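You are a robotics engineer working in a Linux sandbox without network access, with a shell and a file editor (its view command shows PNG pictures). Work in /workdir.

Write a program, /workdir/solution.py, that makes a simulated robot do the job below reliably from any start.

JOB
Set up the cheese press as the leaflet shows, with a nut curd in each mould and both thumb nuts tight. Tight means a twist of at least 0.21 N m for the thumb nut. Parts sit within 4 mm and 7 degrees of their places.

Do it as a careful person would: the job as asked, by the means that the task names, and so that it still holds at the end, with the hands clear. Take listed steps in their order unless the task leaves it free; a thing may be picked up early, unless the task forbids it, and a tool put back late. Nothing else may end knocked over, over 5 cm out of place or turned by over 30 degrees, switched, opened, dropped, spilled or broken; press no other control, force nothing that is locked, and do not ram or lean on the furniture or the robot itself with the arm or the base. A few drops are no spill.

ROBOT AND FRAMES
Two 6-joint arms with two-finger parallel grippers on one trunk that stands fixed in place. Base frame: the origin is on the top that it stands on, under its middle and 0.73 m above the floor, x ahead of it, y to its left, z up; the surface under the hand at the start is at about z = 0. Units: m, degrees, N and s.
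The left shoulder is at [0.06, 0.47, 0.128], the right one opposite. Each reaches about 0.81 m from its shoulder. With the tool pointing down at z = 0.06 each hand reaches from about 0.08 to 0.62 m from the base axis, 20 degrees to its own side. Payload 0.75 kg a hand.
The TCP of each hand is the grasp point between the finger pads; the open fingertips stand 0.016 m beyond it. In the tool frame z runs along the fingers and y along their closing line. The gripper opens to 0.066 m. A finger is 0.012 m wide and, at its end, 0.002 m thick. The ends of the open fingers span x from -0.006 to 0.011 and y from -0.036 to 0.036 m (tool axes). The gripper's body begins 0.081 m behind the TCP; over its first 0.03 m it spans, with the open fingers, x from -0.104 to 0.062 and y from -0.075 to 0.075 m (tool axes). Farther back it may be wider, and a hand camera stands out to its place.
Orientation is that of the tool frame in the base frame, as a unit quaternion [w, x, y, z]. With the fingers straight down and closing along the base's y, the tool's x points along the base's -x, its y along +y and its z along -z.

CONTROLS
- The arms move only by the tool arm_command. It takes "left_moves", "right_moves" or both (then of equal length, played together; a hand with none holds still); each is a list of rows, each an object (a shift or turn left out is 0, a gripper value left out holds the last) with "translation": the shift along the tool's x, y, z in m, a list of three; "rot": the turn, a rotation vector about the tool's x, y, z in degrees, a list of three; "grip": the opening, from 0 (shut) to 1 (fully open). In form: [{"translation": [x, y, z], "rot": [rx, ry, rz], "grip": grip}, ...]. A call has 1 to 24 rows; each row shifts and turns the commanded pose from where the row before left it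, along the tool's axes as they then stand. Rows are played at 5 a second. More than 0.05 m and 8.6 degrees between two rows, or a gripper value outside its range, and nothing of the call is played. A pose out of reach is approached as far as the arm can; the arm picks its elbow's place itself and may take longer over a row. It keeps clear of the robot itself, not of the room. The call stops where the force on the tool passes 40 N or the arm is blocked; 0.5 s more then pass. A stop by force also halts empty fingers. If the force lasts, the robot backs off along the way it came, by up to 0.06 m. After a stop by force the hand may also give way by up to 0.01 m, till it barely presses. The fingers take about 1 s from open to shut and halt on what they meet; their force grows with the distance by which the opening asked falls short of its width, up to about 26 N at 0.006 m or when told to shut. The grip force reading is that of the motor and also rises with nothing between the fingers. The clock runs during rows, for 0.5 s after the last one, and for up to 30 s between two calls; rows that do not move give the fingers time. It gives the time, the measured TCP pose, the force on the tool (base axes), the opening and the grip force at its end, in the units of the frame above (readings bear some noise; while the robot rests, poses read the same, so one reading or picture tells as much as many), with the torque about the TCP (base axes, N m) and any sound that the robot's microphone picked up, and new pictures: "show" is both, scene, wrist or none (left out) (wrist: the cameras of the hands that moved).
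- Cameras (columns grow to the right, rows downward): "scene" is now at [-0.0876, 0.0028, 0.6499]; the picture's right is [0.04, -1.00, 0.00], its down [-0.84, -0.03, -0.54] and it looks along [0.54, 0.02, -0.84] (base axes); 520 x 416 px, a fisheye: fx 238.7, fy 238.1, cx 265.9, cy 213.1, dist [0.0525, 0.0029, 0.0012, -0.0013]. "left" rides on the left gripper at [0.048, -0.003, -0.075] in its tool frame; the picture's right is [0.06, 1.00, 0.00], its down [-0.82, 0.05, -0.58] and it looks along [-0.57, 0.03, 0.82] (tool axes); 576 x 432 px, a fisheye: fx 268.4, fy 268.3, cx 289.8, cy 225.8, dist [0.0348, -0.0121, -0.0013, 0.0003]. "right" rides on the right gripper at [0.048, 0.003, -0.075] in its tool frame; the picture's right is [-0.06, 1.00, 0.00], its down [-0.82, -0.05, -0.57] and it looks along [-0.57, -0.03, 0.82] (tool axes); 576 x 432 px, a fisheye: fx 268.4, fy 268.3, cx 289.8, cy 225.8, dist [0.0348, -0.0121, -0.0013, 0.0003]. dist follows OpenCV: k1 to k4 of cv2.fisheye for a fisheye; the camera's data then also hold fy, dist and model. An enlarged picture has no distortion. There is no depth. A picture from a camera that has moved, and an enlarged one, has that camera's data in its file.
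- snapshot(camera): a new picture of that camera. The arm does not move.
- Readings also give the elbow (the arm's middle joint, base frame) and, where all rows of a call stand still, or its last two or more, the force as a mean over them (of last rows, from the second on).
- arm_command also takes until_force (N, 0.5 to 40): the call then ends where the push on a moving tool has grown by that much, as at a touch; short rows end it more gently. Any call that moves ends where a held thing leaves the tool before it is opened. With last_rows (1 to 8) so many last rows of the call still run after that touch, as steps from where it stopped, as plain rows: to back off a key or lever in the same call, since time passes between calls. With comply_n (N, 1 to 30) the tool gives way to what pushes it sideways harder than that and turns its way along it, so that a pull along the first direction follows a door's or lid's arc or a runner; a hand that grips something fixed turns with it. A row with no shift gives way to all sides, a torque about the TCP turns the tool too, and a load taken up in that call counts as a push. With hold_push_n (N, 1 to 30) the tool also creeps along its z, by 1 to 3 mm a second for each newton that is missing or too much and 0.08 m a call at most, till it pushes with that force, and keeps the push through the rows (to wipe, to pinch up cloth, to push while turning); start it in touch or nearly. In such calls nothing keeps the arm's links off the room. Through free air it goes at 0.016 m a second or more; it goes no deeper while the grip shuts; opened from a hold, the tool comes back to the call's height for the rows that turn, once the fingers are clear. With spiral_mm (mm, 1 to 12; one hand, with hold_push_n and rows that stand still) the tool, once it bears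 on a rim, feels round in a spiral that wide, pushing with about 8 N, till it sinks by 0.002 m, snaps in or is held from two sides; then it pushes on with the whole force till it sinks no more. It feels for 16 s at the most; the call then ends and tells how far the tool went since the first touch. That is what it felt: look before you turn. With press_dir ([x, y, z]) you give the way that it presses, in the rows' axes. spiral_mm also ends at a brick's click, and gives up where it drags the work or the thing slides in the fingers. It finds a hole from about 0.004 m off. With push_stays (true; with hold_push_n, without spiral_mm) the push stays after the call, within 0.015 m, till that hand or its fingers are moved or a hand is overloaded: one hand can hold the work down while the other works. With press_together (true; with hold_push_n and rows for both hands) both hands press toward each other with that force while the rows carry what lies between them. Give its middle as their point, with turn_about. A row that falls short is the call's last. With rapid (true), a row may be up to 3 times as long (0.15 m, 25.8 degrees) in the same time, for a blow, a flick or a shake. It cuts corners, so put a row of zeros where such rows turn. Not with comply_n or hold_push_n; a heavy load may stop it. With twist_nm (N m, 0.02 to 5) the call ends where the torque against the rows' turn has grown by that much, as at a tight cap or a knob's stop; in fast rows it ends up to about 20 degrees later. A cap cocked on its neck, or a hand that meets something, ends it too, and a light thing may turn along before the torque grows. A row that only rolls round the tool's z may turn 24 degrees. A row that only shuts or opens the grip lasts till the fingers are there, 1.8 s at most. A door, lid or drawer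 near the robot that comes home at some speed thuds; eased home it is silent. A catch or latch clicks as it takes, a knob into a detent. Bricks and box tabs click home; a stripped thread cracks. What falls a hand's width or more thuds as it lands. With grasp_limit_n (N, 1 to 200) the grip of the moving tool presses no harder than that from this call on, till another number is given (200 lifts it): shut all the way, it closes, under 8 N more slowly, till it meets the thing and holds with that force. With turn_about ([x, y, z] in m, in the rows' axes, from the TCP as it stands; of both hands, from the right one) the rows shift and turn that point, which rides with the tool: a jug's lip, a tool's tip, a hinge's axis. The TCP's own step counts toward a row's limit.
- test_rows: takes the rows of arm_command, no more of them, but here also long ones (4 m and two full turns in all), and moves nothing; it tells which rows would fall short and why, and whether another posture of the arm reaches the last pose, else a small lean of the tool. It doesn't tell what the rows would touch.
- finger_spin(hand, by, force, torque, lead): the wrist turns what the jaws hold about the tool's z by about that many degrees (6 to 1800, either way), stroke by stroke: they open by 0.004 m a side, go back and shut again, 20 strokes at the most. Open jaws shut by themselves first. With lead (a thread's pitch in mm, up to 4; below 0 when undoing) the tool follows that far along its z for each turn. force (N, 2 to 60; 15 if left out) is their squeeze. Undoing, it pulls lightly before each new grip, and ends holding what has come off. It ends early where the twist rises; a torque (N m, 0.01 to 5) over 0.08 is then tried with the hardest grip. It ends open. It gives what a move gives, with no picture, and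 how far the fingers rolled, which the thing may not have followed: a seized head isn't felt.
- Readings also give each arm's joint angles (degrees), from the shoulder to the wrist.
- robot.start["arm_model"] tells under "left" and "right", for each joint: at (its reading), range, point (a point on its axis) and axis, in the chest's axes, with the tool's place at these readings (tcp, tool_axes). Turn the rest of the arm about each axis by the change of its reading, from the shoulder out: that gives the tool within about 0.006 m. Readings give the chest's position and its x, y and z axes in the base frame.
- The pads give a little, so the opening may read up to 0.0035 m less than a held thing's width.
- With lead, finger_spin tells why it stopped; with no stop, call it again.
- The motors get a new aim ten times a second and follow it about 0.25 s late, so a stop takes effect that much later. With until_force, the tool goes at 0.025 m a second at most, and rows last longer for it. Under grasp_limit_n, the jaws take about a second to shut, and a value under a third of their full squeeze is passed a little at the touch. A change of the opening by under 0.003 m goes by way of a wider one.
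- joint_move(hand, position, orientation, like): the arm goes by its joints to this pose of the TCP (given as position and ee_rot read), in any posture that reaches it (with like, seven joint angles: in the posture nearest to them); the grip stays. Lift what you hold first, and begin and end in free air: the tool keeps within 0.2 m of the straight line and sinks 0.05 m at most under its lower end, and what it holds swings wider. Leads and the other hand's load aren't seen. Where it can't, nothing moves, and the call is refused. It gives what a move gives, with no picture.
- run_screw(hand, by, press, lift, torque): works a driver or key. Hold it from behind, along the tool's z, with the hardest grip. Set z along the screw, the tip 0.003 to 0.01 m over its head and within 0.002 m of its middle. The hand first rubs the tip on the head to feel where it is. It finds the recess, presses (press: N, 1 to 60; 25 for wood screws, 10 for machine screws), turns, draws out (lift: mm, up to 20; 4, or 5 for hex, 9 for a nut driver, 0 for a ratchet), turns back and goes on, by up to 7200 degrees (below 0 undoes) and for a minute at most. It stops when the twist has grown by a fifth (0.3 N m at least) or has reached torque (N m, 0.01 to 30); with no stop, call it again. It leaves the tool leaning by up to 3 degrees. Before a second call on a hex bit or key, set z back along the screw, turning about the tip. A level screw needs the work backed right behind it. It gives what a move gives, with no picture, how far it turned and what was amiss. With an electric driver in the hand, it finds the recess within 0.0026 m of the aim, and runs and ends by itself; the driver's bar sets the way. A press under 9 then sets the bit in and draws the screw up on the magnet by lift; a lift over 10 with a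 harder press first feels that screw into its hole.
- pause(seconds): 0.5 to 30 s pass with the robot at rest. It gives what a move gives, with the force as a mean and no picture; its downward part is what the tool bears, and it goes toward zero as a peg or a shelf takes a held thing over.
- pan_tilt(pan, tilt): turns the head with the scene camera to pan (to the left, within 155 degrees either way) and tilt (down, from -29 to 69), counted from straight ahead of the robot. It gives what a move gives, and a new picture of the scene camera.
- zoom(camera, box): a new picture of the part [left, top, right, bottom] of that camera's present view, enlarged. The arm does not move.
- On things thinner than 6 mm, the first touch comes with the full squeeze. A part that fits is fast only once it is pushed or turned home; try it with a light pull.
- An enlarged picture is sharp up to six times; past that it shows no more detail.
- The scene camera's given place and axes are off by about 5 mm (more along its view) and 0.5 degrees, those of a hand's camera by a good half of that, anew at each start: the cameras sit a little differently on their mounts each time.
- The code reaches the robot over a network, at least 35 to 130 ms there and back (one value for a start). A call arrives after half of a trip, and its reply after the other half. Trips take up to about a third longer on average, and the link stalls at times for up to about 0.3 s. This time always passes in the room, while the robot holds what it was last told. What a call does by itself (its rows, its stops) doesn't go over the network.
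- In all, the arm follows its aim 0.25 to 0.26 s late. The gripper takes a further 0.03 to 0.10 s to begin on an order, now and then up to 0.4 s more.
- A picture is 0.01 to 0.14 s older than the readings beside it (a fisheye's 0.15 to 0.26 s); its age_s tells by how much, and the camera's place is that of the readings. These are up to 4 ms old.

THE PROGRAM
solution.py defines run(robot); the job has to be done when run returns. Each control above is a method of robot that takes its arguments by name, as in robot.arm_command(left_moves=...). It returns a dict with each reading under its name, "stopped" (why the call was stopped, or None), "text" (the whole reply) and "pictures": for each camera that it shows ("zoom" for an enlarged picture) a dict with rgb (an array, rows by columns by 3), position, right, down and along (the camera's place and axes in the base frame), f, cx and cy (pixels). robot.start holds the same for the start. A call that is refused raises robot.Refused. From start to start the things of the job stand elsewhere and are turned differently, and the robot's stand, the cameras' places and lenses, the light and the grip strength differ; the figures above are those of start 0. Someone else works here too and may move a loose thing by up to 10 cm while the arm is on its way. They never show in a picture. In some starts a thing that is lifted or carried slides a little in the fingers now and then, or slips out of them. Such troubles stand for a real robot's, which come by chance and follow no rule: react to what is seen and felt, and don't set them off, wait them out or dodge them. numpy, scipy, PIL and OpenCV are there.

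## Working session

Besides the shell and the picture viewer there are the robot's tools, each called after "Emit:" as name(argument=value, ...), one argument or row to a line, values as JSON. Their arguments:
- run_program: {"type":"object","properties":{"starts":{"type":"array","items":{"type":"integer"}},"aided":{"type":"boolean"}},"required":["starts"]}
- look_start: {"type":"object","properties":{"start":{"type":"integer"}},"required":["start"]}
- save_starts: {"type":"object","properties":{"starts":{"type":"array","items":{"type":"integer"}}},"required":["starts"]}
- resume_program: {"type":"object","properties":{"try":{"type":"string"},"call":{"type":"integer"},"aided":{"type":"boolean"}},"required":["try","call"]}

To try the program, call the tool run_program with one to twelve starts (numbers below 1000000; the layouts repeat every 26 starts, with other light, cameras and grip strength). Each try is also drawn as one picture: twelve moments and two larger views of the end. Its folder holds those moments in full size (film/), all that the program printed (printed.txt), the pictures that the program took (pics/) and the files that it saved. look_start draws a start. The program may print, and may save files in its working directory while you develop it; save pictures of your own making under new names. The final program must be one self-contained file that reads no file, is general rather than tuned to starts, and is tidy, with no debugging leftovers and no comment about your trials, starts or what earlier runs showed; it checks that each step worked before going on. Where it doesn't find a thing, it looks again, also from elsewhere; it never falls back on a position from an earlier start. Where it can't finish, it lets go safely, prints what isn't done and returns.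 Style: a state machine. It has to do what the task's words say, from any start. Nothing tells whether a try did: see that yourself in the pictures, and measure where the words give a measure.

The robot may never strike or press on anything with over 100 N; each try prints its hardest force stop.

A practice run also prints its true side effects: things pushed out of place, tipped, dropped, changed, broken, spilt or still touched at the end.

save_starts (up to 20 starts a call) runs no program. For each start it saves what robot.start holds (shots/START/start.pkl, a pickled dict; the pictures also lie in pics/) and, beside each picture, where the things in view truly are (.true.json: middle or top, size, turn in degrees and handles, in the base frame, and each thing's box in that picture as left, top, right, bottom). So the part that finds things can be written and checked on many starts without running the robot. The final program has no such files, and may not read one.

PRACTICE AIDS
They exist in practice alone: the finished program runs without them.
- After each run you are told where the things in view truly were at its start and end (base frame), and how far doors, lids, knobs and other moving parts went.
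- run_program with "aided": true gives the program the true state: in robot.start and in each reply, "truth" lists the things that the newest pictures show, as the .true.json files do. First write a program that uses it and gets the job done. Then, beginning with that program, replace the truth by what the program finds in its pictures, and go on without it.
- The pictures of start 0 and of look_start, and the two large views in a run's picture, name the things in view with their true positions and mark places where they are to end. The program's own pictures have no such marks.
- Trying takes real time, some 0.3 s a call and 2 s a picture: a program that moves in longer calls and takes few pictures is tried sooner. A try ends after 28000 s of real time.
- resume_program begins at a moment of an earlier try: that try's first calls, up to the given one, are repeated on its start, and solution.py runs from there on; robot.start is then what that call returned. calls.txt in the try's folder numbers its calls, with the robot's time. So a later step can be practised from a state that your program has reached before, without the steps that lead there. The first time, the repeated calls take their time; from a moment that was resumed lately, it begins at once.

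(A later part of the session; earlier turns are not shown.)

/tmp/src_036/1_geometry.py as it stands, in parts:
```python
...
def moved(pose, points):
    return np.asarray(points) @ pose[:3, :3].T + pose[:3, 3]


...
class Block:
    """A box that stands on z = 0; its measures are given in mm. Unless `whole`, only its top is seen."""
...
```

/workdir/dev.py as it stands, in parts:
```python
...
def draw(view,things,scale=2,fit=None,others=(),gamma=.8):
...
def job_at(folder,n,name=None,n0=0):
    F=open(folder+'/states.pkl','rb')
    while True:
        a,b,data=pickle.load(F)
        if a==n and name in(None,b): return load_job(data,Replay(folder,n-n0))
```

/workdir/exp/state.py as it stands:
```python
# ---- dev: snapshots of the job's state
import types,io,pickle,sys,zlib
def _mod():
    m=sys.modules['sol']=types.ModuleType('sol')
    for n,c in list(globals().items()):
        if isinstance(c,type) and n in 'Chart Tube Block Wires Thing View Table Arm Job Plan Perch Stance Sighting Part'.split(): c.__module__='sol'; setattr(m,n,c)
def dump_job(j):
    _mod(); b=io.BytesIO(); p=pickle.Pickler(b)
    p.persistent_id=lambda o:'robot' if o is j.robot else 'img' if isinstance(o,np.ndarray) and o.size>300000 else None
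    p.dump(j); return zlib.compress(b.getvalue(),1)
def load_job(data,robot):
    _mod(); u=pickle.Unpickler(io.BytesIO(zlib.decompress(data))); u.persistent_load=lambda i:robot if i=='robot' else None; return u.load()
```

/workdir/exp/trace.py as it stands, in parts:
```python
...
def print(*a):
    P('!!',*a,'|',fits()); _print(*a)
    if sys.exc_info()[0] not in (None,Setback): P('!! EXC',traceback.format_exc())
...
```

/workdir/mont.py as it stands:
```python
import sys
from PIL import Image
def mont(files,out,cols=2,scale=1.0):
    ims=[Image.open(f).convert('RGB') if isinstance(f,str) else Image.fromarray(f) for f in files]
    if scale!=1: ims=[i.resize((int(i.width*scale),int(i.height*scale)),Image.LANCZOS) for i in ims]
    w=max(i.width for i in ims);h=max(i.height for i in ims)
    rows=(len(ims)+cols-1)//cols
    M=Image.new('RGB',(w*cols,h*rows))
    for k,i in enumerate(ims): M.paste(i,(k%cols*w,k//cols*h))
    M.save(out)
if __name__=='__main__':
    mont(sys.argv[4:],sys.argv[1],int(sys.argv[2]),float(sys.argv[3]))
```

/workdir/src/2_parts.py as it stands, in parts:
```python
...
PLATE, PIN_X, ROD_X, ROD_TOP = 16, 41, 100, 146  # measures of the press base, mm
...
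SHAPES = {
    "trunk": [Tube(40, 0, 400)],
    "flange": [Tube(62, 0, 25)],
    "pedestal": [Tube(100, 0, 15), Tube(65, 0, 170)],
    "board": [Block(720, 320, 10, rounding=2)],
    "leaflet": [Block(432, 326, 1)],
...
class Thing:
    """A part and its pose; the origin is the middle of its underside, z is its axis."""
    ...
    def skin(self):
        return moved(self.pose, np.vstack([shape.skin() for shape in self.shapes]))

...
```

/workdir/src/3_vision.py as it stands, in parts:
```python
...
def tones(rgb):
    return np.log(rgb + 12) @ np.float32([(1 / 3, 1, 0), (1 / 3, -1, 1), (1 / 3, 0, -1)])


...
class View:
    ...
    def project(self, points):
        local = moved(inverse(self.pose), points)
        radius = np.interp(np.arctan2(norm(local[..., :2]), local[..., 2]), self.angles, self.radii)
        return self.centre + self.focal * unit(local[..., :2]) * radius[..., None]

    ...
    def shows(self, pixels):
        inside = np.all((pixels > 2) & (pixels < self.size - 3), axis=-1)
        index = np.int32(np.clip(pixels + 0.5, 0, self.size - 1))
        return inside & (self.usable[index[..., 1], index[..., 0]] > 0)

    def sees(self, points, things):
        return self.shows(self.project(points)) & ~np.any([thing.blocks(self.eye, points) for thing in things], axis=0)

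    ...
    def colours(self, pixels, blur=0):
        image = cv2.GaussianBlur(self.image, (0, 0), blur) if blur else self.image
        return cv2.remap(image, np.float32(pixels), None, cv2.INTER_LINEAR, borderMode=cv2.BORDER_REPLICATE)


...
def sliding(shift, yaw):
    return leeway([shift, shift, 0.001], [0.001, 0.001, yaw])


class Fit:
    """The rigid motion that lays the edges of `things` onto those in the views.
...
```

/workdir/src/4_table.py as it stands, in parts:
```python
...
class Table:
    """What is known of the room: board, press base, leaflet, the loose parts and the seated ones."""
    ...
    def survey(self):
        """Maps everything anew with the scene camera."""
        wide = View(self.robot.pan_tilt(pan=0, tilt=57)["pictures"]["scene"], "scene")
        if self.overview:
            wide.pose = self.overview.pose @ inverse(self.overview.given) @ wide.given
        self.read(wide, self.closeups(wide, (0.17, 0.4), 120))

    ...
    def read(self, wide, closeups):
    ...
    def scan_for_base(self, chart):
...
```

```bash
cd /workdir && grep -v "^      \(lower\|align\)" runs/043_start40/log.txt | cut -c1-230 | sed -n 1,400p
```

```text
[300 500s] survey
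   seat {('curd', 1)} NOT SEEN {('mould', 1)} base:0.76/432[0.,-0.,0.] curd:44/50 c67 mould:26/204 c63 mould:82/163 c99 disc:73/40 c04 [('c1', 41.8, 0.4, 24.9), ('m-1', -41.1, 0.6, 16.1), ('d-1', -42.2, -0.1, 16.0)]
   map 9 of 9 [('mould', 160, 190, 46, 18)]
== mould ('mould', 1) left cost 25.2 at [167.8 192.4  22. ] tilt 18 pitch 15 x -6 spot None
[312 509s] reach
   part 316 off [ 27.5   2.4 -41.5] all:0.67/515[0.1,-1.2,-0.2] mould:0.48/94[1.3,-1.1,0.1] col0.61
   part 318 off [ 23.1   5.2 -23.5] all:0.65/534[0.1,0.8,0.2] mould:0.55/116[-2.2,-2.,,0.4] col0.38
   part 320 off [ 20.    0.7 -22.5] all:0.65/557[0.1,0.1,0.3] mould:0.59/94[1.2,-0.3,0.3] col0.39
   part 322 off [ 16.6   4.9 -24.1] all:0.67/555[-0.2,-0.3,-0.1] mould:0.61/99[0.7,-0.1,0.4] col0.41
   part 324 off [ 2.4  1.9 -8.8] all:0.65/512[0.2,-0.2,-0.2] mould:0.61/90[0.5,-0.1,0.2] col0.34
   part 326 off [ 2.5  0.5 -6.9] all:0.66/510[-0.1,-0.3,-0.2] mould:0.61/97[0.,-0.,,0.1] col0.39
   part 328 off [ 1.9 -0.6  0.7] all:0.65/498[-0.2,0.1,0.1] mould:0.60/84[-0.5,0.,,0.,] col0.36
[328 538s] grasp
[329 540s] square_up
[331 544s] align
   meas 332 rel [-3.4  2.4 21.7] tilt [ 7.3 -5.2] miss 4.1 held [-8.4  0.4 39. ] all:0.75/312[0.2,0.,0.1] mould:0.54/100[-0.,-0.2,0.1] mould:0.72/120[0.1,1.8,4.2] press:0.73/294[-0.1,-0.1,-0.2] disc:0.00/0[0.,0.,0.]
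   meas 335 rel [ 4.2  0.5 11.9] tilt [-2.2  0.3] miss 4.3 held [-7.3  0.2 39.4] all:0.70/339[0.1,-0.1,0.1] mould:0.70/115[0.1,0.3,0.2] press:0.66/300[0.,-0.2,-0.2] disc:0.00/0[0.,0.,0.]
   meas 337 rel [-4.  -0.6 26.5] tilt [0.2 0.8] miss 4.0 held [-7.   0.4 39.4] all:0.78/324[-0.1,0.1,-0.,] mould:0.64/128[0.1,0.1,0.,] press:0.73/291[-0.1,-0.1,-0.2] disc:0.00/0[0.,0.,0.]
   meas 343 rel [ 0.7 -0.9 10.8] tilt [-0.7 -0.1] miss 1.1 held [-6.4  0.2 39.6] all:0.73/326[0.,0.,0.] mould:0.82/93[0.,0.2,0.,] press:0.70/305[0.,-0.1,-0.1] disc:0.00/0[0.,0.,0.]
[343 556s] lower
   end 351 rel [1.  0.  0.4] tilt [-0.6 -0.2] held [-6.1 -0.1 39.3] all:0.68/316[0.1,-0.,-0.1] mould:0.84/91[-0.1,0.3,0.3]
[351 563s] release
[352 565s] leave
[353 566s] survey
   seat {('mould', 1)} OK base:0.76/427[-0.,0.,0.] curd:59/48 c79 mould:70/206 c77 mould:80/167 c99 disc:00/1 c50 disc:74/41 c04 [('m-1', -41.1, 0.6, 16.1), ('d1', 41.1, 0.2, 16.0), ('d-1', -42.2, -0.1, 16.0)]
   map 8 of 8 []
== curd None right cost 18.2 at [ 178.4 -344.2    5.8] tilt 19 pitch 30 x 14 spot [120.  -41.4   0. ]
[364 575s] reach
   part 368 off [-14.9  -2.  -42.1] all:0.80/102[1.3,1.3,1.5] curd:0.81/70[-0.4,0.2,0.3] col0.98
   part 370 off [ -7.4  -1.2 -21.4] all:0.73/118[0.7,-0.1,0.1] curd:0.73/89[-0.1,0.,,0.2] col0.98
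   part 372 off [-0.9 -0.7 -5.8] all:0.67/129[0.2,0.1,0.4] curd:0.64/96[-0.6,-0.3,-0.2] col0.98
   part 374 off [-0.6 -0.2 -0.7] all:0.71/130[0.7,0.2,0.4] curd:0.62/99[0.1,0.2,0.4] col0.98
[374 607s] grasp
[375 609s] lift
   held 377 w 43.2 [15.1  0.1 29.3] [-31.4  -0.3] all:0.93/51[-0.1,-0.1,0.1] curd:0.75/75[-0.4,-0.2,0.4]
[377 610s] carry
[379 618s] align
   meas 380 rel [-0.1 -2.5 22.9] tilt [-0.5  0.9] miss 2.4 held [15.2  0.1 29.3] all:0.91/40[-0.2,-0.3,-0.9] curd:0.62/75[-0.1,0.1,-0.,] curd:0.62/75[-0.,,0.1,-0.1]
   meas 386 rel [-0.5  0.9  2.1] tilt [-0.2  0.3] miss 1.2 held [15.2  0.1 29.2] all:0.73/26[0.1,-0.,,0.1] curd:0.63/75[0.,-0.1,-0.,] curd:0.63/75[0.1,-0.2,0.1]
[386 624s] lower
   end 390 rel [0.2 2.2 1. ] tilt [-0.5  0.7] held [15.5  0.1 29.1] all:0.73/26[-0.2,0.,-0.1] curd:0.62/75[-0.1,0.1,-0.,] curd:0.62/74[-0.1,0.1,0.,]
[390 627s] release
[391 629s] leave
[392 631s] survey
   seat set() OK base:0.76/430[0.,-0.,0.] curd:62/46 c82 mould:70/206 c77 mould:80/167 c99 disc:00/1 c50 disc:74/40 c04 [('m-1', -41.1, 0.6, 16.1), ('d1', 41.1, 0.2, 16.0), ('d-1', -42.2, -0.1, 16.0)]
   map 8 of 8 [('curd', 120, -41, 14, 0)]
== curd ('curd', -1) left cost -0.1 at [119.6 -40.5  -0.1] tilt 0 pitch 0 x 3 spot None
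[403 639s] reach
   part 407 off [  1.1   2.5 -44.6] all:0.82/310[-0.2,-0.3,-1.3] curd:0.85/75[0.1,-0.1,-0.,] col0.98
   part 409 off [ -1.4  -1.  -18.3] all:0.83/270[0.2,0.5,-0.,] curd:0.84/86[0.1,0.,-0.,] col0.98
   part 411 off [ 0.1  1.  -2.7] all:0.80/251[0.1,0.1,0.6] curd:0.82/89[0.1,-0.,,0.1] col0.94
   part 413 off [-0.3  2.6  4.8] all:0.80/248[-0.5,-0.1,0.1] curd:0.80/91[-0.,-0.1,0.1] col0.97
[413 667s] grasp
[414 670s] lift
   held 416 w 43.8 [ 2.6  0.  28.8] [0.9 0.2] all:0.77/184[0.,,0.1,-0.5] curd:0.84/69[0.3,-0.1,0.2]
[416 671s] carry
[418 680s] align
   meas 419 rel [ 0.6  0.6 73.1] tilt [ 0.4 -0.3] miss 0.8 held [ 2.6  0.  28.8] all:0.73/411[0.1,0.1,-0.7] curd:0.86/69[0.,0.,0.] press:0.73/347[0.2,0.,-0.7] mould:0.72/74[-0.5,-0.5,-0.,]
   meas 428 rel [ 0.3  0.2 41.7] tilt [-0.1 -0.1] miss 0.4 held [ 2.6 -0.  28.7] all:0.71/412[0.5,0.4,-0.9] curd:0.87/69[-0.,-0.,0.] press:0.69/365[0.3,0.1,-0.8] mould:0.61/87[-0.1,-0.2,-0.,]
[428 689s] lower
   end 434 rel [ 0.6  1.1 32.9] tilt [-0.5 -0.5] held [ 3.  -0.1 28.5] all:0.71/407[0.1,0.2,-0.2] curd:0.78/69[-0.2,0.2,0.2]
[434 694s] release
[435 696s] leave
[436 697s] survey
   seat {('curd', -1)} OK base:0.77/421[0.,-0.,0.] curd:64/46 c84 curd:61/41 c77 mould:70/206 c77 mould:80/162 c82 disc:00/1 c50 disc:00/3 c50 [('m-1', -41.9, 1.1, 16.2), ('d1', 41.1, 0.2, 16.0), ('d-1', -42.2, -0.1, 16.0)]
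   map 7 of 7 []
== follower ('follower', 1) left cost -0.5 at [317.5 260.2  10.6] tilt 0 pitch 0 x 3 spot None
[448 706s] reach
   part 451 off [ -0.9   0.1 -43.6] all:0.82/314[0.2,0.3,1.2] follower:0.73/119[0.1,-0.,,0.,] col0.93
   part 453 off [ -0.7   0.1 -25.5] all:0.83/274[0.1,0.2,0.7] follower:0.71/125[0.1,0.,-0.,] col0.93
   part 455 off [ 0.3  0.8 -6.5] all:0.84/247[0.,-0.,,0.7] follower:0.70/127[0.,-0.,0.] col0.89
   part 457 off [-0.2 -0.1 -0.1] all:0.85/240[0.4,0.1,0.2] follower:0.71/127[0.1,0.,-0.,] col0.93
[457 728s] grasp
[458 730s] lift
   held 460 w 22.4 [ 3.1  0.2 35.7] [-0.3 -0.6] all:0.82/187[0.,-0.1,0.1] follower:0.73/93[-0.,-0.2,-0.,]
[460 731s] carry
[461 736s] align
   meas 462 rel [ 1.2  1.3 46.3] tilt [ 0.2 -0.1] miss 1.7 held [ 3.1  0.1 35.9] all:0.76/349[-0.1,-0.4,-0.8] follower:0.74/93[-0.,-0.1,-0.1] press:0.76/268[0.3,0.1,-1.3] mould:0.73/80[-0.3,0.,-0.,]
   meas 471 rel [-0.3  0.3 13.5] tilt [0.1 0.2] miss 0.4 held [ 3.2  0.2 35.8] all:0.68/386[0.8,0.3,0.3] follower:0.72/93[-0.,,0.1,0.1] press:0.75/309[0.4,0.2,-1.5] mould:0.63/89[-0.2,-0.2,-0.,]
[471 745s] lower
   end 479 rel [-0.9  0.7  1.9] tilt [-0.3 -0.5] held [ 3.6  0.1 35.7] all:0.73/354[-0.1,-0.5,-0.8] follower:0.68/79[-0.1,0.,,0.1]
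[479 752s] release
[480 754s] leave
[481 755s] survey
   seat {('follower', 1)} OK base:0.78/422[0.,-0.,0.] follower:62/126 c94 curd:00/1 c50 curd:62/41 c81 mould:70/205 c92 mould:80/162 c82 disc:00/0 c50 disc:00/3 c50 [('m-1', -41.9, 1.1, 16.2), ('d1', 41.1, 0.2, 16.0), ('d-1', -42.
   map 6 of 6 []
== follower ('follower', -1) right cost 5.0 at [ 263.8 -208.7   10.2] tilt 1 pitch 15 x -3 spot None
[493 764s] reach
   part 496 off [ 13.5   0.5 -43.8] all:0.89/182[-0.2,0.1,-0.1] follower:0.86/94[-0.,-0.1,0.,] col0.91
   part 498 off [  6.    0.  -24.5] all:0.90/158[0.3,-0.2,0.4] follower:0.88/107[0.1,-0.1,0.,] col0.90
   part 500 off [ 1.9 -0.2 -6.5] all:0.88/152[0.1,0.1,-0.1] follower:0.85/105[-0.,0.,-0.] col0.86
   part 502 off [ 0.9 -0.7 -0.7] all:0.88/155[-0.1,0.3,-0.,] follower:0.86/109[-0.,,0.1,-0.1] col0.83
[502 787s] grasp
[503 788s] lift
   held 505 w 22.4 [-3.3 -0.1 36. ] [14.3 -0. ] all:0.93/67[0.,0.2,0.3] follower:0.86/78[0.1,-0.,-0.4]
[505 790s] carry
[507 800s] align
   meas 508 rel [-0.1  3.1 34.1] tilt [-4.7  0.2] miss 3.0 held [-1.8  0.4 37.9] all:0.68/274[1.2,1.1,-1.6] follower:0.58/79[0.2,0.4,0.3] follower:0.78/92[0.1,-0.2,-1.6] press:0.71/323[0.2,0.1,-0.9] mould:0.33/32[0.1,-0.5,-0.,]
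   meas 515 rel [ 1.3 -0.2 14. ] tilt [-0.1 -0.1] miss 1.3 held [-1.6  0.5 37.7] all:0.68/294[0.5,0.2,-1.1] follower:0.66/89[-0.,,0.1,0.2] follower:0.65/88[-0.1,0.2,0.6] press:0.71/335[0.2,0.2,-1.1] mould:0.60/40[-0.5,-0.9,0.,]
[515 807s] lower
   end 522 rel [1.3 0.4 1.7] tilt [-0. -0.] held [-1.8  0.5 37.7] all:0.70/261[0.3,0.5,-1.3] follower:0.61/62[0.,-0.1,0.,] follower:0.66/75[-0.3,0.2,0.9]
[522 813s] release
[523 815s] leave
[524 817s] survey
   seat {('follower', -1)} OK base:0.78/422[0.,0.,0.] follower:62/130 c92 follower:58/101 c76 curd:00/0 c50 curd:54/15 c33 mould:70/204 c92 mould:81/159 c95 disc:00/0 c50 disc:00/2 c50 [('m-1', -41.5, 1.3, 16.2), ('d1', 41.1, 0.2,
   map 5 of 5 []
== bar ('bar', 0) left cost 1.3 at [401.6  13.5  10. ] tilt 1 pitch 0 x -22 spot None
[536 828s] reach
   part 540 off [  0.8   1.4 -42.4] all:0.94/165[-0.3,-0.4,1.,] bar:0.94/149[-0.1,-0.2,0.2] col0.75
   part 542 off [  0.8   0.2 -16.8] all:0.92/164[0.,0.4,0.5] bar:0.95/151[0.1,0.5,0.2] col0.79
   part 544 off [ 0.1  0.3 -2.9] all:0.94/155[0.,0.1,0.3] bar:0.96/150[-0.1,0.,,0.1] col0.77
   part 546 off [ 0.8 -1.   1.7] all:0.95/143[0.2,0.,0.2] bar:0.95/142[-0.,-0.,0.] col0.78
[546 849s] grasp
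[547 850s] lift
   held 549 w 29.1 [-22.6   0.1  16.5] [0.1 0. ] all:0.89/50[-0.,-0.,-0.2] bar:0.97/125[-0.1,-0.4,0.1]
[549 852s] carry
[550 857s] align
   meas 556 rel [ 1.5  1.7 83.3] tilt [0.5 0.1] yaw -0.37 miss 2.9 held [-22.6   0.1  16.5] all:0.94/52[-0.1,-0.2,0.,] bar:0.98/125[0.,0.,0.1] all:0.80/243[-0.2,0.6,2.3] press:0.65/707[0.5,0.3,-1.7] press:0.77/1135[-1.5,1.8,0.2] b
   meas 569 rel [ 0.2  0.1 57.2] tilt [0.  0.2] yaw -0.01 miss 0.2 held [-22.6   0.1  16.5] all:0.93/61[-0.3,-0.1,0.1] bar:0.99/125[-0.,0.,-0.] all:0.78/242[-0.5,0.4,1.7] press:0.62/622[0.6,0.3,-1.8] press:0.75/1080[-1.4,1.8,0.3] 
[569 866s] lower
   end 586 rel [-0.4  0.3  1.5] tilt [0.7 0.2] yaw -0.31 held [-22.7   0.   15.8] all:0.77/170[-0.2,-0.9,-1.6] bar:0.93/120[-0.1,-0.,,0.3]
[586 889s] release
[587 890s] leave
[588 892s] survey
   seat {('bar', 0)} OK base:0.44/277[-0.,-0.,0.] bar:90/403 c46 follower:69/29 c31 follower:63/19 c28 curd:00/0 c50 curd:00/0 c50 mould:68/101 c89 mould:70/88 c89 disc:00/0 c50 disc:00/1 c50 [('m-1', -42.2, 1.9, 16.3), ('d1', 41.
   map 4 of 4 []
== spring ('spring', -1) left cost -0.1 at [279.9 -17.1   9.9] tilt 0 pitch 0 x 3 spot None
[600 901s] reach
   part 604 off [ -0.    0.7 -41.9] all:0.82/114[-0.1,-0.9,-0.2] spring:0.72/49[0.2,0.3,0.,] col0.92
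   part 606 off [ -0.2   0.1 -19.4] all:0.78/117[-0.3,-0.7,0.3] spring:0.65/64[-0.4,0.2,0.,] col0.88
   part 608 off [ 0.1 -0.2 -4.4] all:0.80/124[-0.,-0.3,0.,] spring:0.68/72[-0.2,-0.1,0.,] col0.96
   part 610 off [ 0.1 -0.3  0.3] all:0.82/125[-0.2,0.,,0.2] spring:0.69/74[-0.2,0.2,-0.,] col0.92
[610 928s] grasp
[611 930s] lift
   held 613 w 16.6 [ 2.9 -0.4 27.3] [ 0.4 -0.5] all:0.94/62[-0.,-0.,-0.1] spring:0.74/49[-0.3,-0.4,0.7]
[613 932s] carry
[614 936s] align
   meas 615 rel [-0.9  0.8 68.8] tilt [-0.4  1.1] miss 1.2 held [ 2.9 -0.6 27.1] all:0.84/409[-0.3,-0.6,-0.2] spring:0.69/50[-0.2,-0.2,0.1] press:0.83/436[0.1,-0.1,-0.2]
   meas 621 rel [-0.9 -0.4 46.5] tilt [0.1 0.4] miss 1.0 held [ 2.8 -0.7 27.2] all:0.83/376[-0.1,0.1,-0.1] spring:0.67/49[-0.,-0.1,-0.1] press:0.79/397[0.,-0.1,-0.2]
[621 942s] lower
   end 639 rel [-0.8 -0.7  0.7] tilt [ 0.8 -0.3] held [ 3.  -0.5 27.1] all:0.78/407[0.,-0.,-0.3] spring:0.70/34[-0.1,0.2,0.1]
[639 967s] release
[640 968s] leave
[641 970s] survey
   seat {('spring', -1)} NOT SEEN {('mould', 1), ('spring', -1)} base:0.44/276[0.2,-0.,,0.,] spring:40/54 c32 follower:46/42 c06 curd:00/1 c50 mould:26/102 c96 [('d-1', -42.2, -0.1, 16.0), ('f1', 40.2, 1.5, 54.1), ('c1', 41.1, 1.2
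   map 4 of 5 [('base', 155, 151, 80, 8), ('mould', 162, 191, 51, 9)]
== mould ('mould', 1) left cost 30.1 at [165.8 190.7  26.4] tilt 9 pitch 0 x 3 spot None
[653 979s] reach
   part 657 off [  1.5   0.2 -50.7] all:0.68/329[4.8,0.1,-0.3] mould:0.50/47[-0.1,0.2,-0.2] col0.54
!! Setback in reach: the mould is no longer where it was | all:0.72/300[0.4,-0.5,0.2] mould:0.55/42[0.1,-0.1,0.,] col0.17
[659 1002s] recover
[663 1007s] survey
   seat {('mould', 1), ('spring', -1)} NOT SEEN {('mould', 1), ('spring', -1)} base:0.44/277[-0.2,-0.1,0.,] spring:39/54 c32 follower:49/51 c21 curd:20/19 c11 mould:32/103 c96 [('d-1', -42.2, -0.1, 16.0), ('f1', 40.2, 1.5, 54.1), 
   map 4 of 5 []
== mould ('mould', 1) left cost 33.4 at [166.3 191.1  25. ] tilt 9 pitch 0 x 3 spot None
[676 1018s] reach
   part 680 off [  0.    0.8 -47.2] all:0.69/321[2.9,0.3,-0.8] mould:0.57/43[-0.5,0.6,-0.3] mould:0.55/55[-2.5,-1.6,4.8] col0.89
   part 682 off [ -1.8  -3.9 -27.2] all:0.72/312[-0.1,-0.8,0.3] mould:0.82/27[-2.1,0.1,-0.3] mould:0.64/48[-1.3,-1.5,4.1] col0.67
   part 684 off [-1.2 -1.1 -6.6] all:0.76/235[0.3,0.1,0.2] mould:0.88/37[-1.1,-0.7,0.,] mould:0.87/37[-1.1,-1.,,0.4] col0.71
   part 686 off [ 0.9 -0.6 -1. ] all:0.80/210[-0.,-0.2,0.1] mould:0.91/26[0.,-0.,-0.1] mould:0.95/17[-0.1,0.3,-0.8] col0.71
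[686 1057s] grasp
[687 1059s] square_up
[689 1062s] align
   meas 690 rel [ 0.5  1.7 15.9] tilt [ 0.7 -0.3] miss 1.7 held [ 2.1 -0.  49.4] all:0.74/205[0.4,-0.7,0.1] mould:0.79/37[-0.1,0.2,-0.4] press:0.82/200[0.1,-0.4,0.2] disc:0.00/0[0.,0.,0.]
   meas 692 rel [ 2.1  0.5 10.9] tilt [-0.1 -0.2] miss 2.1 held [ 2.4 -0.1 49.5] all:0.78/191[0.2,-0.,-0.1] mould:0.78/25[0.1,-0.,-0.1] press:0.84/186[0.1,0.1,0.,] disc:0.00/0[0.,0.,0.]
   meas 694 rel [-0.6 -0.1 23.6] tilt [0.1 0.4] miss 0.6 held [ 2.2  0.1 49.7] all:0.70/243[-0.1,-0.8,0.6] mould:0.79/47[-0.1,0.1,-0.2] press:0.72/241[-0.3,-0.3,0.4] disc:0.00/0[0.,0.,0.]
   meas 699 rel [-0.6  1.2 11.2] tilt [-0.1 -0.7] miss 1.3 held [ 2.1  0.1 49.8] all:0.74/193[0.3,-0.1,-0.2] mould:0.81/25[-0.,,0.1,-0.1] press:0.81/191[0.2,-0.2,0.1] disc:0.00/0[0.,0.,0.]
[699 1070s] lower
!! Setback in lower: the mould is not seen in the fingers | all:0.84/158[0.3,0.5,-0.1] mould:0.00/5[0.,0.,0.] mould:0.00/5[0.,0.,0.]
[706 1077s] recover
[709 1082s] survey
      TEXT 710 arm_command ['heard: thud, thud', 'stopped in row 7 (left hand): the held thing left the tool; the commanded pose is now the measured one']
!! Setback in survey: the left arm stopped in row 7 (left hand): the held thing left the tool; the commanded pose is now the measured one | 
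[710 1084s] recover
      TEXT 711 arm_command ['heard: thud']
[714 1090s] survey
   seat {('mould', 1), ('spring', -1)} NOT SEEN {('mould', 1), ('spring', -1), ('follower', 1)} base:0.68/356[-0.6,-0.1,-0.1] spring:26/52 c32 follower:20/65 c03 mould:09/94 c60 [('d1', 41.1, 0.2, 16.0), ('d-1', -42.2, -0.1, 16.0)
   map 5 of 6 [('base', 114, 141, 79, 2), ('mould', 29, 88, 29, 90), ('spring', 217, 71, 22, 0)]
!! Setback in prepare: a mould is missing under other parts | nut:0.74/64[-0.,-0.1,-0.,] nut:0.82/93[0.,-0.,0.] nut:0.81/94[0.,-0.,-0.] nut:0.77/95[0.,-0.,0.] nut:0.79/94[-0.1,-0.,,0.,] nut:0.80/94[-0.1,-0.,-0.,] nut:0.80/92[-0.1,
[728 1101s] recover
[728 1101s] survey
   seat {('mould', 1), ('spring', -1), ('follower', 1)} NOT SEEN {('mould', 1), ('spring', -1), ('follower', 1)} base:0.71/242[0.8,1.1,-0.,] spring:41/52 c27 follower:19/63 c03 mould:07/97 c59 [('d1', 41.1, 0.2, 16.0), ('d-1', -42
   map 5 of 6 []
!! Setback in prepare: a mould is missing under other parts | nut:0.76/62[0.,-0.1,0.,] nut:0.82/93[0.,0.,0.] nut:0.81/94[0.,0.,0.] nut:0.78/95[0.,-0.,0.] nut:0.78/94[-0.1,-0.,,0.,] nut:0.80/93[-0.1,-0.,-0.,] nut:0.79/92[-0.,-0.,-0
[739 1127s] recover
[739 1127s] survey
   seat {('mould', 1), ('spring', -1), ('follower', 1)} NOT SEEN {('mould', 1), ('spring', -1), ('follower', 1)} base:0.71/245[0.,0.,-0.] spring:41/52 c32 follower:19/63 c03 mould:07/96 c59 [('d1', 41.1, 0.2, 16.0), ('d-1', -42.2,
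   map 5 of 6 []
!! Setback in prepare: a mould is missing under other parts | nut:0.69/62[-0.1,-0.1,-0.,] nut:0.82/92[-0.,-0.,-0.] nut:0.81/94[-0.,0.,-0.] nut:0.79/94[-0.,-0.,0.] nut:0.79/94[-0.1,0.,,0.,] nut:0.80/93[-0.1,-0.,-0.,] nut:0.79/92[-0
[750 1134s] recover
[750 1134s] survey
   seat {('mould', 1), ('spring', -1), ('follower', 1)} NOT SEEN {('mould', 1), ('spring', -1), ('follower', 1)} base:0.72/245[0.,-0.,-0.] spring:38/52 c27 follower:19/64 c03 mould:08/97 c60 [('d1', 41.1, 0.2, 16.0), ('d-1', -42.2
   map 5 of 6 []
!! Setback in prepare: a mould is missing under other parts | nut:0.77/62[0.,-0.1,0.,] nut:0.82/93[-0.,-0.,0.] nut:0.80/94[0.,-0.,0.] nut:0.78/94[0.,-0.,0.] nut:0.78/94[-0.1,-0.,,0.,] nut:0.80/94[-0.1,-0.,-0.,] nut:0.79/92[-0.,0.,
[761 1140s] recover
[761 1140s] survey
   seat {('mould', 1), ('spring', -1), ('follower', 1)} NOT SEEN {('mould', 1), ('spring', -1), ('follower', 1)} base:0.72/245[0.,-0.,-0.] spring:39/52 c27 follower:18/64 c03 mould:07/98 c61 [('d1', 41.1, 0.2, 16.0), ('d-1', -42.2
   map 5 of 6 []
!! Setback in prepare: a mould is missing under other parts | nut:0.71/62[0.,-0.1,-0.,] nut:0.82/92[0.,-0.,0.] nut:0.81/94[-0.,0.,0.] nut:0.79/94[-0.,-0.,0.] nut:0.80/94[-0.1,0.,,0.,] nut:0.81/94[-0.1,0.,-0.,] nut:0.80/92[-0.1,0.,
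[772 1146s] recover
[772 1146s] survey
   seat {('mould', 1), ('spring', -1), ('follower', 1)} NOT SEEN {('mould', 1), ('spring', -1), ('follower', 1)} base:0.72/245[-0.,0.,-0.] spring:38/52 c32 follower:19/63 c03 mould:08/97 c62 [('d1', 41.1, 0.2, 16.0), ('d-1', -42.2
   map 5 of 6 []
[783 1152s] finish
!! Not done: 1 x mould to be put on the press; 1 x follower to be put on the press; 2 x spring to be put on the press; 2 x nut to be put on the press; 2 x nut to be tightened | 
```

```bash
cd /workdir && cat exp/sc.py && cat dev.py && cat src/3_vision.py
```

```text
# replay a survey: python3 exp/sc.py RUN CALL [kind]
exec(open('dev.py').read())
j=job_at(sys.argv[1],int(sys.argv[2]),'survey'); K=sys.argv[3:]
_r=Table.rated
def rated(s,chart,guess,doubt):
    r=_r(s,chart,guess,doubt); p=r.thing
    if not K or p.kind in K: print(p.kind,doubt,'%.2f'%r.score,p.middle*1000,p.axis,'edge %.2f'%s.refined(chart,p,sliding(.1,.1)).score,'col %.2f'%chart.matches(p,0)[0][0],'coil %.2f'%coil_match(chart.views,p,s.things))
    global C; C=chart
    return r
Table.rated=rated
j.survey()
import pickle,glob,time,sys,os
for _f in sorted(glob.glob('/workdir/src/[1-9]_*.py')): exec(compile(open(_f).read(),_f,'exec'))
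View.green=None
from mont import mont
np.set_printoptions(precision=2,suppress=True,linewidth=200)
def rpose(r,h):
    q=r[h+'_ee_rot']; return frame(Rotation.from_quat(q[1:]+q[:1]).as_matrix(),r[h+'_position'])
def draw(view,things,scale=2,fit=None,others=(),gamma=.8):
    im=cv2.resize(np.uint8(255*(np.clip(view.image,0,255)/255)**gamma),None,fx=scale,fy=scale,interpolation=cv2.INTER_CUBIC)
    if not things: return im
    p=Probes(view,things,others,np.zeros(3),leeway(.01,.001),4)
    if not len(p.pixels): return im
    f=(p.strengths*np.exp(-.5*p.offsets**2)).max(1)
    for u,g in zip(p.pixels,f):
        cv2.circle(im,tuple(np.int32(((u+.5)*scale-.5)*16)),16 if scale>1 else 10,(0,255,0) if g>.4 else (255,0,0),-1,cv2.LINE_AA,4)
    return im
def truth_things(T):
    out=[]
    bd=[t for t in T if 'board' in t['name']]
    for t in T:
        k=t['name'].split()[-1]
        if k not in SHAPES: continue
        R=turn(Z*t['yaw']); c=np.array(t['centre'])
        if t['tilt']>3 and bd:
            b=bd[0]; l=turn(Z*b['yaw']).T@(c-b['centre']); i=np.argmax(np.abs(l[:2])-[.36,.16]); o=turn(Z*b['yaw'])[:,i]*np.sign(l[i])
            R=turn(np.cross(Z,o)*t['tilt'])
        th=Thing(k,frame(R)); th.pose[:3,3]=c-R[:,2]*th.height/2; th.t=t; out.append(th)
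    return out
def records(folder):
    f=open(folder+'/rec.pkl','rb')
    while True:
        try: n,k,r=pickle.load(f)
        except EOFError: return
        if isinstance(r,dict):
            for p in r['pictures'].values(): p['rgb']=cv2.imdecode(p['rgb'],1)
        yield n,k,r
exec(open('/workdir/exp/state.py').read())
class Replay:
    class Refused(Exception): pass
    def __init__(s,folder,n=0,stop=10**9):
        s.it=records(folder); s.start=next(s.it)[2]; s.n=0; s.stop=stop
        for _ in range(n): next(s.it); s.n+=1
    def __getattr__(s,name):
        def call(**k):
            if s.n>=s.stop: raise KeyboardInterrupt
            n,kk,r=next(s.it); s.n+=1
            if n!=name: print('DIVERGED',s.n,n,name); raise KeyboardInterrupt
            return r
        return call
def job_at(folder,n,name=None,n0=0):
    F=open(folder+'/states.pkl','rb')
    while True:
        a,b,data=pickle.load(F)
        if a==n and name in(None,b): return load_job(data,Replay(folder,n-n0))
# ---------------------------------------------------------------- pictures

# Colours as logarithms of brightness, of red over green and of green over blue, counted from the
# board's, with the things that show them.
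PALETTE = [("board", 0, 0, 0), ("board", -0.7, 0.02, 0), ("table", 0.36, 0.28, 0.08), ("table", -0.4, 0.32, 0.11),
           ("cloth mould", 0.2, 0.2, 0.03), ("cloth", -0.3, 0.75, -0.02), ("cloth", 0.1, 0.42, -0.04),
           ("base leaflet mould spring nut", 0.35, 0.17, -0.07), ("base leaflet mould spring nut", -0.7, 0.16, -0.1),
           ("disc", 0, -0.29, -0.47), ("curd", 0.7, 0.22, 0.15), ("curd", 0.1, 0.29, 0.28),
           ("follower", -0.12, 0.47, 0.29), ("bar", -0.55, 0.5, 0.1)]


def tones(rgb):
    return np.log(rgb + 12) @ np.float32([(1 / 3, 1, 0), (1 / 3, -1, 1), (1 / 3, 0, -1)])


def nearest_colours(rgb, green):
    """The numbers of the palette's colours, given the board's tones in that camera."""
    weights = np.float32([0.1, 1, 1])
    palette = np.float32([entry[1:] for entry in PALETTE]) * weights
    return ((tones(rgb) - green) * weights @ palette.T - (palette ** 2).sum(1) / 2).argmax(-1)


def coloured_like(kind, numbers):
    return np.array([kind in entry[0] for entry in PALETTE])[numbers]


class View:
    """A picture with the lens and the pose of its camera.

    `green` holds the board's tones in that camera, and `usable` masks the pixels to trust.
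    """

    def __init__(self, picture, camera=None, green=None):
        self.camera, self.image, self.green = camera, np.float32(picture["rgb"]), green
        axes = np.array([picture["right"], picture["down"], picture["along"]]).T
        self.pose = self.given = frame(Rotation.from_matrix(axes).as_matrix(), picture["position"])
        self.focal = np.array([picture["f"], picture.get("fy", picture["f"])])
        self.centre = np.array([picture["cx"], picture["cy"]])
        self.size = np.array(self.image.shape[1::-1])
        self.usable = np.ones(self.image.shape[:2], np.uint8)
        self.angles = np.radians(np.linspace(0, 85, 851))
        self.radii = np.tan(self.angles)
        if picture.get("model") == "fisheye":
            self.radii = self.angles * np.polyval([*picture["dist"][::-1], 1], self.angles ** 2)
            rows, columns = np.indices(self.usable.shape)
            self.usable[np.hypot(columns - self.centre[0], rows - self.centre[1]) > 0.48 * self.size[0]] = 0

    @property
    def eye(self):
        return self.pose[:3, 3]

    def project(self, points):
        local = moved(inverse(self.pose), points)
        radius = np.interp(np.arctan2(norm(local[..., :2]), local[..., 2]), self.angles, self.radii)
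        return self.centre + self.focal * unit(local[..., :2]) * radius[..., None]

    def rays(self, pixels):
        flat = (np.asarray(pixels) - self.centre) / self.focal
        angle = np.interp(norm(flat), self.radii, self.angles)[..., None]
        return np.concatenate([unit(flat) * np.sin(angle), np.cos(angle)], -1) @ self.pose[:3, :3].T

    def on_level(self, pixels, height):
        rays = self.rays(pixels)
        return self.eye + rays * ((height - self.eye[2]) / np.minimum(rays[..., 2:], -1e-3))

    def shows(self, pixels):
        inside = np.all((pixels > 2) & (pixels < self.size - 3), axis=-1)
        index = np.int32(np.clip(pixels + 0.5, 0, self.size - 1))
        return inside & (self.usable[index[..., 1], index[..., 0]] > 0)

    def sees(self, points, things):
        return self.shows(self.project(points)) & ~np.any([thing.blocks(self.eye, points) for thing in things], axis=0)

    def zoom(self, robot, pixel):
        """A new picture round a pixel, six times enlarged, from this view's camera as it stands."""
        half = self.size[0] // 12 + 1
        middle = np.int32(np.clip(pixel, half, self.size - half))
        box = [*(middle - half).tolist(), *(middle + half).tolist()]
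        view = View(robot.zoom(camera=self.camera, box=box)["pictures"]["zoom"], green=self.green)
        view.pose = self.pose @ inverse(self.given) @ view.given
        return view

    def colours(self, pixels, blur=0):
        image = cv2.GaussianBlur(self.image, (0, 0), blur) if blur else self.image
        return cv2.remap(image, np.float32(pixels), None, cv2.INTER_LINEAR, borderMode=cv2.BORDER_REPLICATE)


class Chart:
    """The table as seen from one place, cell by cell: its colours, and the cells that no known thing explains."""

    CELL = 1.5 * MM
    POINTS = np.mgrid[-0.09:0.69:CELL, -0.72:0.72:CELL, BOARD_TOP:1].transpose(1, 2, 3, 0)[:, :, 0]

    def __init__(self, wide, closeups=()):
        self.views, self.eye = list(closeups) or [wide], wide.eye
        rgb, sharp = np.zeros((2, *self.POINTS.shape), np.float32)
        self.open = np.zeros(rgb.shape[:2], bool)
        for view in [wide, *closeups]:
            coarse = np.float32(view.project(self.POINTS[::4, ::4] + 1.5 * self.CELL * (X + Y)))
            pixels = cv2.resize(coarse, None, fx=4, fy=4)[:len(rgb), :rgb.shape[1]]
            shown = cv2.remap(view.usable, pixels, None, cv2.INTER_NEAREST) > 0
            rgb[shown], sharp[shown] = view.colours(pixels, blur=1.2)[shown], view.colours(pixels)[shown]
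            self.open |= shown
        if wide.green is None:
            hues = tones(rgb[self.open][::7])
            for view in [wide, *closeups]:
                view.green = np.median(hues[np.abs(hues[:, 1] - np.percentile(hues[:, 1], 10)) < 0.05], axis=0)
        self.numbers, self.tones = nearest_colours(rgb, wide.green), tones(rgb)
        self.roughness = cv2.GaussianBlur(np.abs(tones(sharp) - self.tones)[..., 0], (0, 0), 2)
        self.shown = self.open.copy()

    def reopened(self, earlier):
        """This chart, in which nothing explains what has changed since an earlier one from the same place."""
        chart = copy.copy(self)
        if earlier and norm(earlier.eye - self.eye) < 2 * MM:
            changed = self.shown & earlier.shown & (norm((self.tones - earlier.tones) * [1, 2, 2]) > 0.2)
            chart.open = self.open | ndimage.binary_closing(ndimage.binary_opening(changed), iterations=3)
        return chart

    def cells(self, points):
        rays = points - self.eye
        spots = self.eye + rays * (BOARD_TOP - self.eye[2]) / np.minimum(rays[..., 2:], -MM)
        return np.int32(np.round((spots - self.POINTS[0, 0])[..., :2] / self.CELL))

    def window(self, low, high):
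        return tuple(slice(*np.clip((a, b), 0, size)) for a, b, size in zip(low, high, self.open.shape))

    def outline(self, thing):
        """A window of cells round a thing, and those in it that the thing covers."""
        cells = self.cells(thing.skin())
        window = self.window(cells.min(0) - 12, cells.max(0) + 12)
        behind = self.eye + 1.3 * (self.POINTS[window] - self.eye)
        return window, thing.blocks(self.eye, behind.reshape(-1, 3)).reshape(behind.shape[:2])

    def explain(self, thing):
        window, covered = self.outline(thing)
        if covered.any():
            self.open[window] &= ~ndimage.binary_dilation(covered)

    def hides(self, thing):
        window, covered = self.outline(thing)
        return (covered & self.open[window]).sum() <= 0.6 * covered.sum()

    def matches(self, thing, reach, count=1):
        """The places within reach where a thing's colour fills its outline and ends there, as score and thing."""
        window, covered = self.outline(thing)
        if not covered.any():
            return [(0.0, thing)]
        low, high = np.array([(s.start, s.stop) for s in window]).T
        steps = int(reach / self.CELL)
        around = self.window(low - steps, high + steps)
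        known = np.float32(self.open[around])
        alike = coloured = known * coloured_like(thing.kind, self.numbers[around])
        if thing.kind == "spring":
            alike = (0.3 * known + 0.7 * coloured) * ramp(self.roughness[around], 0.02, 0.05)

        def share(marked, cells):
            hits, seen = (cv2.matchTemplate(image, np.float32(cells), cv2.TM_CCORR) for image in (marked, known))
            return hits / np.maximum(0.8 * seen + 0.2 * cells.sum(), 1)

        scores = share(alike, covered) - share(coloured, ndimage.binary_dilation(covered, iterations=3) & ~covered)
        found = []
        for _ in range(count):
            peak = np.unravel_index(scores.argmax(), scores.shape)
            shift = (np.add(peak, [s.start for s in around]) - low) * self.CELL
            shift *= (self.eye[2] - thing.middle[2]) / (self.eye[2] - BOARD_TOP) if thing.kind in PARTS else 1
            found.append((float(scores[peak]), thing.at(shifted(thing.pose, np.r_[shift, 0]))))
            cv2.circle(scores, (int(peak[1]), int(peak[0])), int(np.sqrt(covered.sum())), -1.0, -1)
        return found


def colour_match(views, part, others):
    """The share of a part that shows its colour, as far as it is in sight."""
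    points, others = part.core(), [other for other in others if other is not part]
    samples = [view.colours(view.project(points)[None])[0, view.sees(points, others)] for view in views]
    numbers = np.hstack([nearest_colours(rgb, view.green) for rgb, view in zip(samples, views)])
    return (coloured_like(part.kind, numbers).sum() + 1) / (len(numbers) + 2)


def coil_match(views, spring, others):
    """How well the stripes in the pictures run along the coils of a spring, from -1 to 1."""
    rings = np.vstack([(ring(24) * radius + Z * height) * MM for radius in (6.4, 8.4) for height in range(2, 23, 2)])
    points, ahead = moved(spring.pose, rings), moved(spring.pose @ frame(turn(Z)), rings)
    changes = np.zeros((0, 2))
    for view in views:
        pixels = view.project(points)
        along = unit(view.project(ahead) - pixels)
        steps = np.stack([along[:, ::-1] * [1, -1], along], 1)
        change = tones(view.colours(pixels[:, None] + steps)) - tones(view.colours(pixels[:, None] - steps))
        changes = np.vstack([changes, np.abs(change[view.sees(points, [spring, *others]), :, 0])])
    across, along = changes.sum(0)
    return (across - along) / (across + along + 0.05 * len(changes) + 1)


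# ---------------------------------------------------------------- fitting shapes to pictures

class Probes:
    """Points on the visible edges of things, each with the picture's edges found across it."""

    PEAKS = 5

    def __init__(self, view, things, others, pivot, spread, spacing):
        edges = np.vstack([thing.edges(view.eye) for thing in things])
        pixels = view.project(edges[:, :3])
        along = view.project(edges[:, :3] + edges[:, 3:6] / 2) - view.project(edges[:, :3] - edges[:, 3:6] / 2)
        keep = view.shows(pixels)
        keep &= np.diff(np.cumsum(norm(along) * keep) // spacing, prepend=0) > 0
        for thing in [*things, *others]:
            keep[keep] = ~thing.blocks(view.eye, edges[keep, :3])
        edges, pixels, along = edges[keep], pixels[keep], unit(along[keep])
        points = edges[:, :3]
        normals = along[:, ::-1] * [1, -1]
        slope = np.stack([((view.project(points + axis * 1e-4) - pixels) * normals).sum(1) / 1e-4
                          for axis in (X, Y, Z)], 1)
        self.pixels, self.normals = pixels, normals
        self.slopes = np.hstack([slope, np.radians(np.cross(points - pivot, slope))]) @ spread
        self.offsets = self.strengths = np.zeros((0, self.PEAKS))
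        if len(points):
            self.search(view, along)

    def search(self, view, along):
        reach = int(np.clip(3 * np.percentile(norm(self.slopes), 80) + 4, 7, 60))
        steps = np.arange(-reach, reach + 1.0)
        lines = self.pixels[:, None] + steps[:, None] * self.normals[:, None]
        colours = np.mean([view.colours(lines + s * along[:, None]) for s in (-1.5, 0, 1.5)], axis=0)
        mean = ndimage.gaussian_filter1d(colours, 1.0, axis=1)
        change = ndimage.gaussian_filter1d(colours, 0.8, axis=1, order=1)
        shade = (change * unit(mean + 1)).sum(2)
        hue = np.sqrt(np.maximum((change ** 2).sum(2) - shade ** 2, 0))
        contrast = np.hypot(shade, 3 * hue)
        left, middle, right = contrast[:, :-2], contrast[:, 1:-1], contrast[:, 2:]
        sharp = (contrast - 0.7 * ndimage.grey_opening(contrast, size=(1, 7))) / (norm(mean) + 40)
        strength = (sharp ** 2 / (sharp ** 2 + 0.025 ** 2) * view.shows(lines))[:, 1:-1]
        strength *= (middle > left) & (middle >= right)
        offset = steps[1:-1] + 0.5 * (left - right) / np.minimum(left - 2 * middle + right, -1e-6)
        best = np.argsort(-strength, axis=1)[:, :self.PEAKS]
        self.offsets = np.clip(np.take_along_axis(offset, best, 1), -99, 99)
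        self.strengths = np.take_along_axis(strength, best, 1)


def leeway(shift, tilt, axes=np.eye(3)):
    """How far a pose may be off: shifts (mm) along and turns about the given axes."""
    sizes = np.r_[np.ones(3) * shift * MM, np.ones(3) * tilt]
    return np.kron(np.eye(2), axes[:3, :3]) * sizes


def sliding(shift, yaw):
    return leeway([shift, shift, 0.001], [0.001, 0.001, yaw])


class Fit:
    """The rigid motion that lays the edges of `things` onto those in the views.

    `spread` (see leeway) says how far they may be off, turning about `pivot`; `others` may hide
    them. `support` is the share of their edges that was found, `variance` what is left of the spread.
    """

    def __init__(self, views, things, spread, pivot, others=(), starts=40, spacing=5):
        random = np.random.default_rng(0)
        state = np.zeros(6)
        for share, count in ((1, starts), (0.25, starts // 4), (0.05, 1)):
            motion = self.motion_of(spread @ state, pivot)
            placed = [thing.at(motion @ thing.pose) for thing in things]
            probes = [Probes(v, placed, others, moved(motion, pivot), spread * share, spacing) for v in views]
            slopes, offsets, strengths = (np.vstack([getattr(p, name) for p in probes])
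                                          for name in ("slopes", "offsets", "strengths"))
            self.count = len(slopes)
            if self.count < 8:
                self.motion, self.support, self.variance = np.eye(4), 0.0, spread @ spread.T
                return
            trials = random.normal(size=(max(count, 1), 6)) * share
            trials[0] = 0
            step, found, stiffness = self.settle(slopes / share, offsets, strengths, state, trials,
                                                 max(1.5, 0.6 * np.median(norm(slopes))))
            state = state + step
        self.motion = self.motion_of(spread @ state, pivot)
        self.support = float(found.mean())
        self.variance = spread @ np.linalg.inv(stiffness) @ spread.T

    def move_cameras(self, views):
        """Takes the things to be where the map has them, and the cameras to be off."""
        for view in views:
            view.pose = inverse(self.motion) @ view.pose

    @staticmethod
    def motion_of(change, pivot):
        return shifted(about(turn(change[3:]), pivot), change[:3])

    @staticmethod
    def settle(slopes, offsets, strengths, state, trials, widest):
        """Draws each trial toward the nearest edges, ever more narrowly, and keeps the best."""
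        products = (slopes[:, :, None] * slopes[:, None]).reshape(-1, 36)
        for width in [*np.geomspace(widest, 0.7, 8), 0.7, 0.7]:
            gaps = offsets - (trials @ slopes.T)[..., None]
            near = strengths * np.exp(-0.5 * np.minimum((gaps / width) ** 2, 50))
            pull = near / (near.sum(2, keepdims=True) + 0.2) / (2 * width ** 2)
            stiffness = (pull.sum(2) @ products).reshape(-1, 6, 6) + np.eye(6)
            force = (pull * gaps).sum(2) @ slopes - state - trials
            trials = trials + np.linalg.solve(stiffness, force[..., None])[..., 0]
        found = (strengths * np.exp(-0.5 * np.minimum(gaps ** 2, 50))).max(2)
        best = np.argmax(found.sum(1) - ((state + trials) ** 2).sum(1))
        return trials[best], found[best], stiffness[best]


def fitted(views, thing, spread, pivot, others, starts):
    """The fit of one thing, and the thing as fitted. A nut is tried in several turns, for its facets."""
    guesses = [thing.at(thing.pose @ frame(turn(Z * yaw))) for yaw in range(0, 36, 6 if thing.kind == "nut" else 36)]
    fits = [(Fit(views, [guess], spread, pivot, others, starts), guess) for guess in guesses]
    fit, guess = max(fits, key=lambda pair: pair[0].support)
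    return fit, guess.at(fit.motion @ guess.pose)
```

```bash
cd /workdir && cat > exp/bs3.py <<'EOF'
# base following with parts on it: python3 exp/bs3.py RUN CALL N0
exec(open('dev.py').read())
j=job_at(sys.argv[1],int(sys.argv[2]),'survey',int(sys.argv[3]))
def fb(s,chart):
    ims=[]
    vs=chart.views
    v=max(vs,key=lambda v:v.shows(v.project(s.base.skin())).sum())
    seated=list(s.seated.values())
    view, points = s.overview, s.base.skin()
    glaring = tones(view.colours(view.project(points)[None]))[0, :, 0] > view.green[0] + 0.55
    seen = view.sees(points, s.seated.values())
    print('glare',(glaring&seen).sum()/seen.sum())
    for name,b in (('full',s.base),('flat',Thing('base',s.base.pose,[Block(247,87,PLATE),*SHAPES['base'][1:]]))):
        f=Fit(vs,[b],sliding(1.5,.7),b.foot,[s.board,*seated,*s.loose],12)
        g=Fit(vs,[b,*seated],sliding(1.5,.7),b.foot,[s.board,*s.loose],12)
        print(name,'base %.2f/%d'%(f.support,f.count),(moved(f.motion,b.foot)-b.foot)*1000,'press %.2f/%d'%(g.support,g.count),(moved(g.motion,b.foot)-b.foot)*1000)
        ims.append(draw(v,[b,*seated],1))
    sc,b=s.scan_for_base(chart); print('scan',sc,b.foot*1000,s.base.foot*1000,b.axis,s.base.axis)
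    ims.append(draw(v,[b],1,others=seated))
    cv2.imwrite('v/a.png',np.hstack(ims)[...,::-1]); raise SystemExit
Table.find_base=fb
j.survey()
EOF
python3 exp/bs3.py runs/043_start40 641 300
```

```text
glare 0.28415300546448086
full base 0.58/248 [-5.32  0.12 -0.  ] press 0.71/1072 [-0.07 -0.03 -0.  ]
flat base 0.75/363 [-0.57 -0.91  0.  ] press 0.71/1075 [-0.15 -0.32  0.  ]
scan 0.43746238393622233 [548.35  70.91   5.04] [171.69 150.73   7.83] [0.1  0.   0.99] [-0.15 -0.    0.99]
```

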